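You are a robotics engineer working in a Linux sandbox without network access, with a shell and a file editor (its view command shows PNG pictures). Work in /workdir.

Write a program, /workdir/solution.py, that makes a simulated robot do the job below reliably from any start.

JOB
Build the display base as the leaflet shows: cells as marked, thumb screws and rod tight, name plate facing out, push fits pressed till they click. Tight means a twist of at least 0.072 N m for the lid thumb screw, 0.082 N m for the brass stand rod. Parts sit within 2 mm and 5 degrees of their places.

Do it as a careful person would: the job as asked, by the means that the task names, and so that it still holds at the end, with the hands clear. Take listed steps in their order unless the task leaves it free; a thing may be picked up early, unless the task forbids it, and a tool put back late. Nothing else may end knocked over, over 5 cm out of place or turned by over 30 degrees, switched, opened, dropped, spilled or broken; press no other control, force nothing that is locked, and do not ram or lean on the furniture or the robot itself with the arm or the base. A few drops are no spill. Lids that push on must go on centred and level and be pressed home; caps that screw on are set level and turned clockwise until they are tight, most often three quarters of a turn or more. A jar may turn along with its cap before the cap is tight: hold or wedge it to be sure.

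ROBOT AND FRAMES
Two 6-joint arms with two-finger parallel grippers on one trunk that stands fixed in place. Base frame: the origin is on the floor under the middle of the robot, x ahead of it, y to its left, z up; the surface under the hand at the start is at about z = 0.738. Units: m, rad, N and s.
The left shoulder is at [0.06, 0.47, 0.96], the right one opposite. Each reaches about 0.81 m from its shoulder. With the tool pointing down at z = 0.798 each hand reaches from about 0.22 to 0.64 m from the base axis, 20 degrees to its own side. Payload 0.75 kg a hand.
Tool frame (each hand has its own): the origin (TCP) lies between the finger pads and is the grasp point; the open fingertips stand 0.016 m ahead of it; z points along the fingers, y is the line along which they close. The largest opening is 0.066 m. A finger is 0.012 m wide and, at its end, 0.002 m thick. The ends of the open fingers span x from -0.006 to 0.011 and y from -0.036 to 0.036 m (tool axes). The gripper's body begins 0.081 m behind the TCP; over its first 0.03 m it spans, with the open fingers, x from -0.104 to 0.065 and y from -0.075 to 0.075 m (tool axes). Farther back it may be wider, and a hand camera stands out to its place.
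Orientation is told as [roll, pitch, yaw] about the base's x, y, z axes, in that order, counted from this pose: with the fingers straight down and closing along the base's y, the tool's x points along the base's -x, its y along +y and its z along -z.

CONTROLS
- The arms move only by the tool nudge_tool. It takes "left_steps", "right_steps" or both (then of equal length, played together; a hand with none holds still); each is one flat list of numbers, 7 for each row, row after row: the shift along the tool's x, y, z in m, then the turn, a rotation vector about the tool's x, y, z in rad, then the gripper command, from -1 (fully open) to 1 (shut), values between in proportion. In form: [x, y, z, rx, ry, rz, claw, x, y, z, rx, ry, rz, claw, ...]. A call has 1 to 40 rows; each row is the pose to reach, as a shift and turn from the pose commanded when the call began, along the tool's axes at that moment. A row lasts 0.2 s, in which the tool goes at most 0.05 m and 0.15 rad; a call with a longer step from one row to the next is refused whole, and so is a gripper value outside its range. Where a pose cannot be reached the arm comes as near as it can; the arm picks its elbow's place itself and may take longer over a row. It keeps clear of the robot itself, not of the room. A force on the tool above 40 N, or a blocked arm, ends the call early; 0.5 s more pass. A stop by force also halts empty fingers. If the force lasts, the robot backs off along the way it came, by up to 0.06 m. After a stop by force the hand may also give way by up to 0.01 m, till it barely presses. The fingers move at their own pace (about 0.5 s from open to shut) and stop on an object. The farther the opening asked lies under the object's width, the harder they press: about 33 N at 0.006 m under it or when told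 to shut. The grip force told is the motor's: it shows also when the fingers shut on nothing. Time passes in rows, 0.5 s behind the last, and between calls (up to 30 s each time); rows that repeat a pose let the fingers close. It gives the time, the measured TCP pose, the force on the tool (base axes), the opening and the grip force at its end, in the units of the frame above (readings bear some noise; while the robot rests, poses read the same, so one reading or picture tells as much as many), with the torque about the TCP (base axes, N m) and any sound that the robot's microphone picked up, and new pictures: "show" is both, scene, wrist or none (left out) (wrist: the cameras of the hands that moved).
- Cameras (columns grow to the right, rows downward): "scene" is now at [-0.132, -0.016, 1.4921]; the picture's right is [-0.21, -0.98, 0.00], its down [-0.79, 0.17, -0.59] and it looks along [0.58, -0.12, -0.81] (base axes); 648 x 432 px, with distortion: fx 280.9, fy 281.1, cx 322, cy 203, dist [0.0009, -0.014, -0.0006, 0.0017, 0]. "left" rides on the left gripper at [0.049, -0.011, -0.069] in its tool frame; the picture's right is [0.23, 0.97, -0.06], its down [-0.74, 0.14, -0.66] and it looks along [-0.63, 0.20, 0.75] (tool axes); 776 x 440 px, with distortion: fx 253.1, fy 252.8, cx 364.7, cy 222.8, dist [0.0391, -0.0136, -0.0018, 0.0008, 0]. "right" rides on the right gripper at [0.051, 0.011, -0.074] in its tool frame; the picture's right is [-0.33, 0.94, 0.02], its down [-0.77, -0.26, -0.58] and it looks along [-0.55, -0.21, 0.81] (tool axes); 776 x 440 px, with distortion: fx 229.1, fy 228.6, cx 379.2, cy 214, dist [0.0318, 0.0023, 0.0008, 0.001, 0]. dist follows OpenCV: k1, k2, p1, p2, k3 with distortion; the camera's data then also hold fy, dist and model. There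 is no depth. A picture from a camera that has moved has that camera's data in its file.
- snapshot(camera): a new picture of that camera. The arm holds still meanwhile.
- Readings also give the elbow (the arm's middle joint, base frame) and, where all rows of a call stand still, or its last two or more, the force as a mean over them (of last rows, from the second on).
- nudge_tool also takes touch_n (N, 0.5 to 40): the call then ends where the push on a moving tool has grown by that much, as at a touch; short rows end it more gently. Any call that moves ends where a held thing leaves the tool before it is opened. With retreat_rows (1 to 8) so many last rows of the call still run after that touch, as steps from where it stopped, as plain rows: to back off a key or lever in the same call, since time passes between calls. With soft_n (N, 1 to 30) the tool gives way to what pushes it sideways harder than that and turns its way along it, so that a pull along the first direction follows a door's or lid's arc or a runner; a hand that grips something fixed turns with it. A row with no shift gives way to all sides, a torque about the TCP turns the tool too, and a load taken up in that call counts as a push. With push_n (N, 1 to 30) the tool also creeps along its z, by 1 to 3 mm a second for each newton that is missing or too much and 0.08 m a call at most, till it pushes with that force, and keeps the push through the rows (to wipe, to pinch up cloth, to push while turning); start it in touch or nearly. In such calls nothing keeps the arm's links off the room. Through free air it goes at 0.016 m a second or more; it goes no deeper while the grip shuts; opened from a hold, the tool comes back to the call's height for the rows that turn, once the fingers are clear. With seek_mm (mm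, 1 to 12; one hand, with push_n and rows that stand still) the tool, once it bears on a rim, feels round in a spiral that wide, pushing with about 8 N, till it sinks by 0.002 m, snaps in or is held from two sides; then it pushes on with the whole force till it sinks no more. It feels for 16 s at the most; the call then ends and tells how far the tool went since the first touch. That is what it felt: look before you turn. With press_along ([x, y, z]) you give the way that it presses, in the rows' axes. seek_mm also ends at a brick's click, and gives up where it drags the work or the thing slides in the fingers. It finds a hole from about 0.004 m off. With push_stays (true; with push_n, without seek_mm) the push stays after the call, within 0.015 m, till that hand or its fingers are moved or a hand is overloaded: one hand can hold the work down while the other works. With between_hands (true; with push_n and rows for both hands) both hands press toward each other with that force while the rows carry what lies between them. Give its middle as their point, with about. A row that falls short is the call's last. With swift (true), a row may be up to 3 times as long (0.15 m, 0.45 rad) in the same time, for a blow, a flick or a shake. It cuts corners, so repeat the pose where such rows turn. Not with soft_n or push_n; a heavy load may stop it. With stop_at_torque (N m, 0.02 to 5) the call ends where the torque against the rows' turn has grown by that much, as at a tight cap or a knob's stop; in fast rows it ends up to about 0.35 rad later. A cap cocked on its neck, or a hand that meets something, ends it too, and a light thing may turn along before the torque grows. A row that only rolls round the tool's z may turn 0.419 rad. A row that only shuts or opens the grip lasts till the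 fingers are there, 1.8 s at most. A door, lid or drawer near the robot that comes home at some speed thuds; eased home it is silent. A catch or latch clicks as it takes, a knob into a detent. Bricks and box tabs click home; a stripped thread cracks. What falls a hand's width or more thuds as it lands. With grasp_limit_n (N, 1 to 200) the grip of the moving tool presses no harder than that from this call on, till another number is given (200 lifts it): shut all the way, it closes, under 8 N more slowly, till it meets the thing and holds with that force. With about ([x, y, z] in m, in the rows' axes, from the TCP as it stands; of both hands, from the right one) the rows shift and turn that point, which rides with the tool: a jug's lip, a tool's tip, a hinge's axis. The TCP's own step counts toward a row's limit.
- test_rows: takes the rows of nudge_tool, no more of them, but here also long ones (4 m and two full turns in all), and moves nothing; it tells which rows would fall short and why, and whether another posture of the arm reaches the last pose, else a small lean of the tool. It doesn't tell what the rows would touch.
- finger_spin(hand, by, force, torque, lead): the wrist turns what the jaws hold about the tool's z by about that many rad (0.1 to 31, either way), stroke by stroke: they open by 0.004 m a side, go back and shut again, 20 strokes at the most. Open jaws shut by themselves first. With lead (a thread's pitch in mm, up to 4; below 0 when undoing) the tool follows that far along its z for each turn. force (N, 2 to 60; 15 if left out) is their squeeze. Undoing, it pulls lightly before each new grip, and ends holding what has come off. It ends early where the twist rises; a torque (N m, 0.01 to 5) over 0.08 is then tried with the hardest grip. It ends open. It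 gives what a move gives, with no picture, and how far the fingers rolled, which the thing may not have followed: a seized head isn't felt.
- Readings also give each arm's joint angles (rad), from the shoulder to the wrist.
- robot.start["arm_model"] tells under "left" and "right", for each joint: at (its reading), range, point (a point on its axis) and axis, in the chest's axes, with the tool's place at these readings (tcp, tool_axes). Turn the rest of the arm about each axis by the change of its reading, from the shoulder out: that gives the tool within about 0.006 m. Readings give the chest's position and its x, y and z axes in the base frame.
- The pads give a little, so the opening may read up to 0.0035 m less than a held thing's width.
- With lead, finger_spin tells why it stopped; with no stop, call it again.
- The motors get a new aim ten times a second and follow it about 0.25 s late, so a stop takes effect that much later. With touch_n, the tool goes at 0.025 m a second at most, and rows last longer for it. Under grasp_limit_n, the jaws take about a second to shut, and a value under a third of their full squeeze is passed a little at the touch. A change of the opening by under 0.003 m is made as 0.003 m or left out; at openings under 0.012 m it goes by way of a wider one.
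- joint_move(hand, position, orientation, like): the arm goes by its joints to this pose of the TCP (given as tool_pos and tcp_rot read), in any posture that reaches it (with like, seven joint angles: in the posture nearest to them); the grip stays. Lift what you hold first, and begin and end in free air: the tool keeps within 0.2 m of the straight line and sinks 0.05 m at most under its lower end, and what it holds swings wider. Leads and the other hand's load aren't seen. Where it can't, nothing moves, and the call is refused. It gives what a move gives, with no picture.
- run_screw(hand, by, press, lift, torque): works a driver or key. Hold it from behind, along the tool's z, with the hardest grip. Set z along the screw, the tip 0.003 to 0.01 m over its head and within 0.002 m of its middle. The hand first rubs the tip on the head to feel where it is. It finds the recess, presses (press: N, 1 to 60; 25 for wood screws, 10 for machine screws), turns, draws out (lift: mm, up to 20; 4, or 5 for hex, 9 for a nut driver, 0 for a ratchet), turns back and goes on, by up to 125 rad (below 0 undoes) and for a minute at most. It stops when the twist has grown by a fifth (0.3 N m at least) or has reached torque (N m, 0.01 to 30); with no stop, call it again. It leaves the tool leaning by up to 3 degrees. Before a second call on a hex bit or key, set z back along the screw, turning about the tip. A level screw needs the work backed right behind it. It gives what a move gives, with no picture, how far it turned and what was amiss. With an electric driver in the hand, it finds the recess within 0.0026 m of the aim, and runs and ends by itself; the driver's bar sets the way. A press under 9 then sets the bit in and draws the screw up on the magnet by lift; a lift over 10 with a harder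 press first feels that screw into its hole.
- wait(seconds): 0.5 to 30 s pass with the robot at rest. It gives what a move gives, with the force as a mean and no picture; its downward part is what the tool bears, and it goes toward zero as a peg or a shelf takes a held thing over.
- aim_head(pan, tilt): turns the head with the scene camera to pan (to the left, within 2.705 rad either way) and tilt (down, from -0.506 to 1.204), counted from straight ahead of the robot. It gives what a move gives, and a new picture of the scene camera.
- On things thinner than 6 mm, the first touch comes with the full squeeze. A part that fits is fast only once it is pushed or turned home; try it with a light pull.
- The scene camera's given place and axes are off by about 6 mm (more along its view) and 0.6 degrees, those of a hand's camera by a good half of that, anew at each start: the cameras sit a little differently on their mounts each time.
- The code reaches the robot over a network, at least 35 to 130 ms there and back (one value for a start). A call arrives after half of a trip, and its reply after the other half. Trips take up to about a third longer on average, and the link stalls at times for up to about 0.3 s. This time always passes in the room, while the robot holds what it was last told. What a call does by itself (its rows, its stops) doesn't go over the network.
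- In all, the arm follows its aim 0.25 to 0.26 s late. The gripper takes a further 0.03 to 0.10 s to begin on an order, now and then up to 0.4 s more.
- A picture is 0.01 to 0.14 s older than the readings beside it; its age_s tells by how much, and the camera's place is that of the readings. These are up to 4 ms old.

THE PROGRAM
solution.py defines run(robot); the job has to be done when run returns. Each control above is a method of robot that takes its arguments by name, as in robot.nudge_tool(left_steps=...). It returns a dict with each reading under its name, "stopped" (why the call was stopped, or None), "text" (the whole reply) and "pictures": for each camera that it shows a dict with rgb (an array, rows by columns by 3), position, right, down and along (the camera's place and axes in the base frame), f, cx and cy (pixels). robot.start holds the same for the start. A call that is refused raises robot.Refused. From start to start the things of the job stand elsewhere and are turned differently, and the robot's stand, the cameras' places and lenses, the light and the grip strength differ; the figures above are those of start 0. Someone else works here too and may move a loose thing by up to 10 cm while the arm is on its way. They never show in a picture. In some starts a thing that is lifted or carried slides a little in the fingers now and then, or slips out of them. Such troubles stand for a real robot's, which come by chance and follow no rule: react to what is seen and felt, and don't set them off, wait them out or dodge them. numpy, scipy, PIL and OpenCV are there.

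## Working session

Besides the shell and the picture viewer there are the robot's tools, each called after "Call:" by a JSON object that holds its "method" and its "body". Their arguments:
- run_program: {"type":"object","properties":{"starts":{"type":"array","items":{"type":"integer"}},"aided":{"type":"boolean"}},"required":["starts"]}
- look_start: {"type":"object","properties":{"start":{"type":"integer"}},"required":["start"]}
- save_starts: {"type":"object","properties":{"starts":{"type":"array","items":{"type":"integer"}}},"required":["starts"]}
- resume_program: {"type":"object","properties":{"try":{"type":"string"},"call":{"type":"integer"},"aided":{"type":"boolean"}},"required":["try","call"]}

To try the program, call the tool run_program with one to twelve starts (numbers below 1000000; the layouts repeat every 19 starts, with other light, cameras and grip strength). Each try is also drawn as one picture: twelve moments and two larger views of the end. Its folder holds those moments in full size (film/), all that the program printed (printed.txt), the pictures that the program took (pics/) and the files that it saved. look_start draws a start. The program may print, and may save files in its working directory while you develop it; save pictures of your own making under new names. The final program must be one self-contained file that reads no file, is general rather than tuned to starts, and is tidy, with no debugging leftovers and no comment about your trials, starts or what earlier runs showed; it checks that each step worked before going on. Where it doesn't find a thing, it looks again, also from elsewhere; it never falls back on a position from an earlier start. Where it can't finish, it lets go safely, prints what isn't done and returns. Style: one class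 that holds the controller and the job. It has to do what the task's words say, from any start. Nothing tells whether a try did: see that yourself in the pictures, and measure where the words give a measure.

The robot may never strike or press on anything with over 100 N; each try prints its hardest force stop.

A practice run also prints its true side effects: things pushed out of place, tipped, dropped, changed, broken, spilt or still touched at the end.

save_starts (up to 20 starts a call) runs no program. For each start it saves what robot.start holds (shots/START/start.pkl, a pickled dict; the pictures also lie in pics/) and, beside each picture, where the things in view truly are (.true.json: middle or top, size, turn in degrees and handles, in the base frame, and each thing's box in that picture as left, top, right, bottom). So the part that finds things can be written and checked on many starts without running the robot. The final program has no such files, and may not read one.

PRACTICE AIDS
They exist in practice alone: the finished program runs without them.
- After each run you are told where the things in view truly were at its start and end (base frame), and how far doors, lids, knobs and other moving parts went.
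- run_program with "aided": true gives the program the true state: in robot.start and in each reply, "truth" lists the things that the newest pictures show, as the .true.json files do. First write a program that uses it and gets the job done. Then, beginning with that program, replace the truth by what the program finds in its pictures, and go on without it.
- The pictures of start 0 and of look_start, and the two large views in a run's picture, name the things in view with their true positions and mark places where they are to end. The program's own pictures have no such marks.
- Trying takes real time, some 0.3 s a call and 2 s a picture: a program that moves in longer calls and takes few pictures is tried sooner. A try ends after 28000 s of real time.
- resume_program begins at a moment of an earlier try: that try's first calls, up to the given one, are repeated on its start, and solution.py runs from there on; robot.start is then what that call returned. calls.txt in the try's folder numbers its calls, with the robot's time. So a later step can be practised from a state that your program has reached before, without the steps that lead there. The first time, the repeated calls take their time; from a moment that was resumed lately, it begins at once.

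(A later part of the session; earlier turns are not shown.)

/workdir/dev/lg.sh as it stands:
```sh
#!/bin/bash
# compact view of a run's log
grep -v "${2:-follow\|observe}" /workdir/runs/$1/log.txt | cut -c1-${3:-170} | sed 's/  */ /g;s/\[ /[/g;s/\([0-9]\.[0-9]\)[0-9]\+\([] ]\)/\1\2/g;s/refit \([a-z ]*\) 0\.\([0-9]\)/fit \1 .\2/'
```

```bash
cd /workdir && bash dev/lg.sh 022_start0 'follow\|observe mat\|refit' 260 | sed "s/'lid thumb screw', //g;s/'display base box', //"
```

```text
swing right 0 69
 [236] observe box 0.8 675 [-0.2 0.3 0.7] [-1.2 0.0 0.3]
 [239] observe box 0.8 634 [0.1 0.1 0.0] [-0.5 -0.0 0.2]
HEIGHT [0.2 -0.1 3.1] 0.8 [([485, -172, 783, 772, 795], 121.0, 0), ([484, -92, 763, 747, 780], -90.0, 0)]
 TURN 30 [1.1 -1.7 -0.8 -0.1 -0.1 0.2] lag6 7.6 w 14.3 [-3. -3. 1.7 10. -6. 3. ] 32.7
 TURN 26 [-0.3 0.4 -1.4 -0.0 -0.0 -0.1] lag6 0.2 w 14.0 [3.3 2.2 -0.8 3. 8. -3. ] 33.1
t 76.47507619857788
 [244] observe box 0.8 622 [0.2 -0.2 0.0] [-0.1 0.0 0.1]
HEIGHT [0.4 -0.2 2.3 ] 0.8 [([485, -172, 783, 771, 794], 143.0, 0), ([484, -92, 763, 747, 780], -90.0, 0)]
 TURN 30 [0.2 -0.5 -0.3 0.0 -0. 0.2] lag6 7.9 w 14.3 [-1.7 -1.4 -0.3 -4. -13. 6. ] 33.1
 TURN 26 [0.2 -0.4 -0.9 -0.2 0.0 0.1] lag6 8.0 w 14.3 [0.3 1. 2.8 10. 1. 4. ] 33.5
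t 144.93041229248047
 [249] observe box 0.8 626 [0.0 0.0 -0.1] [0.1 0.0 0.1]
HEIGHT [0.4 -0.3 2.0] 0.8 [([485, -172, 782, 770, 794], 164.0, 0), ([484, -92, 763, 747, 780], -90.0, 0)]
 TURN 30 [0.6 -1.2 -0.1 -0.1 -0.1 0.2] lag6 8.0 w 14.3 [-4.3 -2.8 0.9 -8. -22. 4. ] 32.7
 TURN 26 [-0.5 0.2 -0.7 0.0 0.0 0.1] lag6 5.9 w 14.3 [-1.6 -1. -0.1 0. -20. 0. ] 33.4
t 211.91598176956177
 [254] observe box 0.8 623 [0.0 -0.0 0.0] [0.0 0.0 0.0]
HEIGHT [0.5 -0.3 1.1] 0.7 [([484, -172, 781, 769, 793], -174.0, 0), ([484, -92, 763, 747, 780], -90.0, 0)]
 TURN 30 [0.3 -0.8 -0.4 -0.1 -0.0 0.4 ] lag6 11.0 w 14.3 [-5.1 -3. 2.8 4. -14. 7. ] 32.8
 TURN 26 [0.1 -0.6 -0.7 -0.2 -0.0 -0.0] lag6 3.4 w 14.3 [-2.2 -0.3 1.6 17. 3. -4. ] 33.1
t 271.12606549263
 [259] observe box 0.8 635 [0.0 -0.2 -0.0] [0.1 0.0 0.0]
HEIGHT [0.4 -0.4 0.0] 0.8 [([484, -172, 780, 769, 792], -152.0, 0), ([484, -92, 763, 747, 780], -90.0, 0)]
 TURN 30 [0.8 -1.5 0.6 -0.2 -0.1 0.4] lag6 10.1 w 14.3 [-6.4 -5.3 3.7 -3. -19. 4. ] 32.9
 TURN 26 [0.2 -0.4 -1.9 -0.0 -0.0 0.3 ] lag6 8.6 w 14.0 [-0.9 -0.2 0. 14. 1. 10. ] 32.5
t 319.5275197029114
 [264] observe box 0.8 624 [0.1 -0.0 0.0] [0.1 0.0 0.0]
HEIGHT [0.4 -0.4 -0.6] 0.7 [([484, -172, 780, 768, 792], -65.0, 0), ([484, -92, 763, 747, 780], -90.0, 0)]
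 TURN 30 [0.0 -0.5 -0.0 0.1 0. 1.4] lag6 26.9 w 14.0 [2.6 0.8 2.1 -9. 1. 22. ] 33.3
 TURN 26 [0.6 -1.0 -3.8 -0.2 -0.2 0.5] lag6 12.2 w 14.3 [1. 1.5 0.2 -4. -3. 10. ] 33.1
t 372.51403760910034
 [270] observe box 0.8 625 [-0.2 0.2 -0.0] [0.1 0.0 0.0]
HEIGHT [0.5 -0.4 -0.6] 0.7 [([484, -172, 780, 768, 792], -85.0, 0), ([484, -92, 763, 747, 780], -90.0, 0)]
 TURN 30 [0.2 -0.4 -0.0 0.0 -0.1 0.9] lag6 19.3 w 14.0 [-1.8 -0.9 1. -2. -9. 19. ] 33.2
 TURN 26 [-0.3 -0.2 -3.8 -0.0 -0.1 0.7 ] lag6 13.6 w 14.0 [2.2 2.4 0.2 16. -7. 6. ] 32.6
t 435.2632975578308
== saved state at call 275
```

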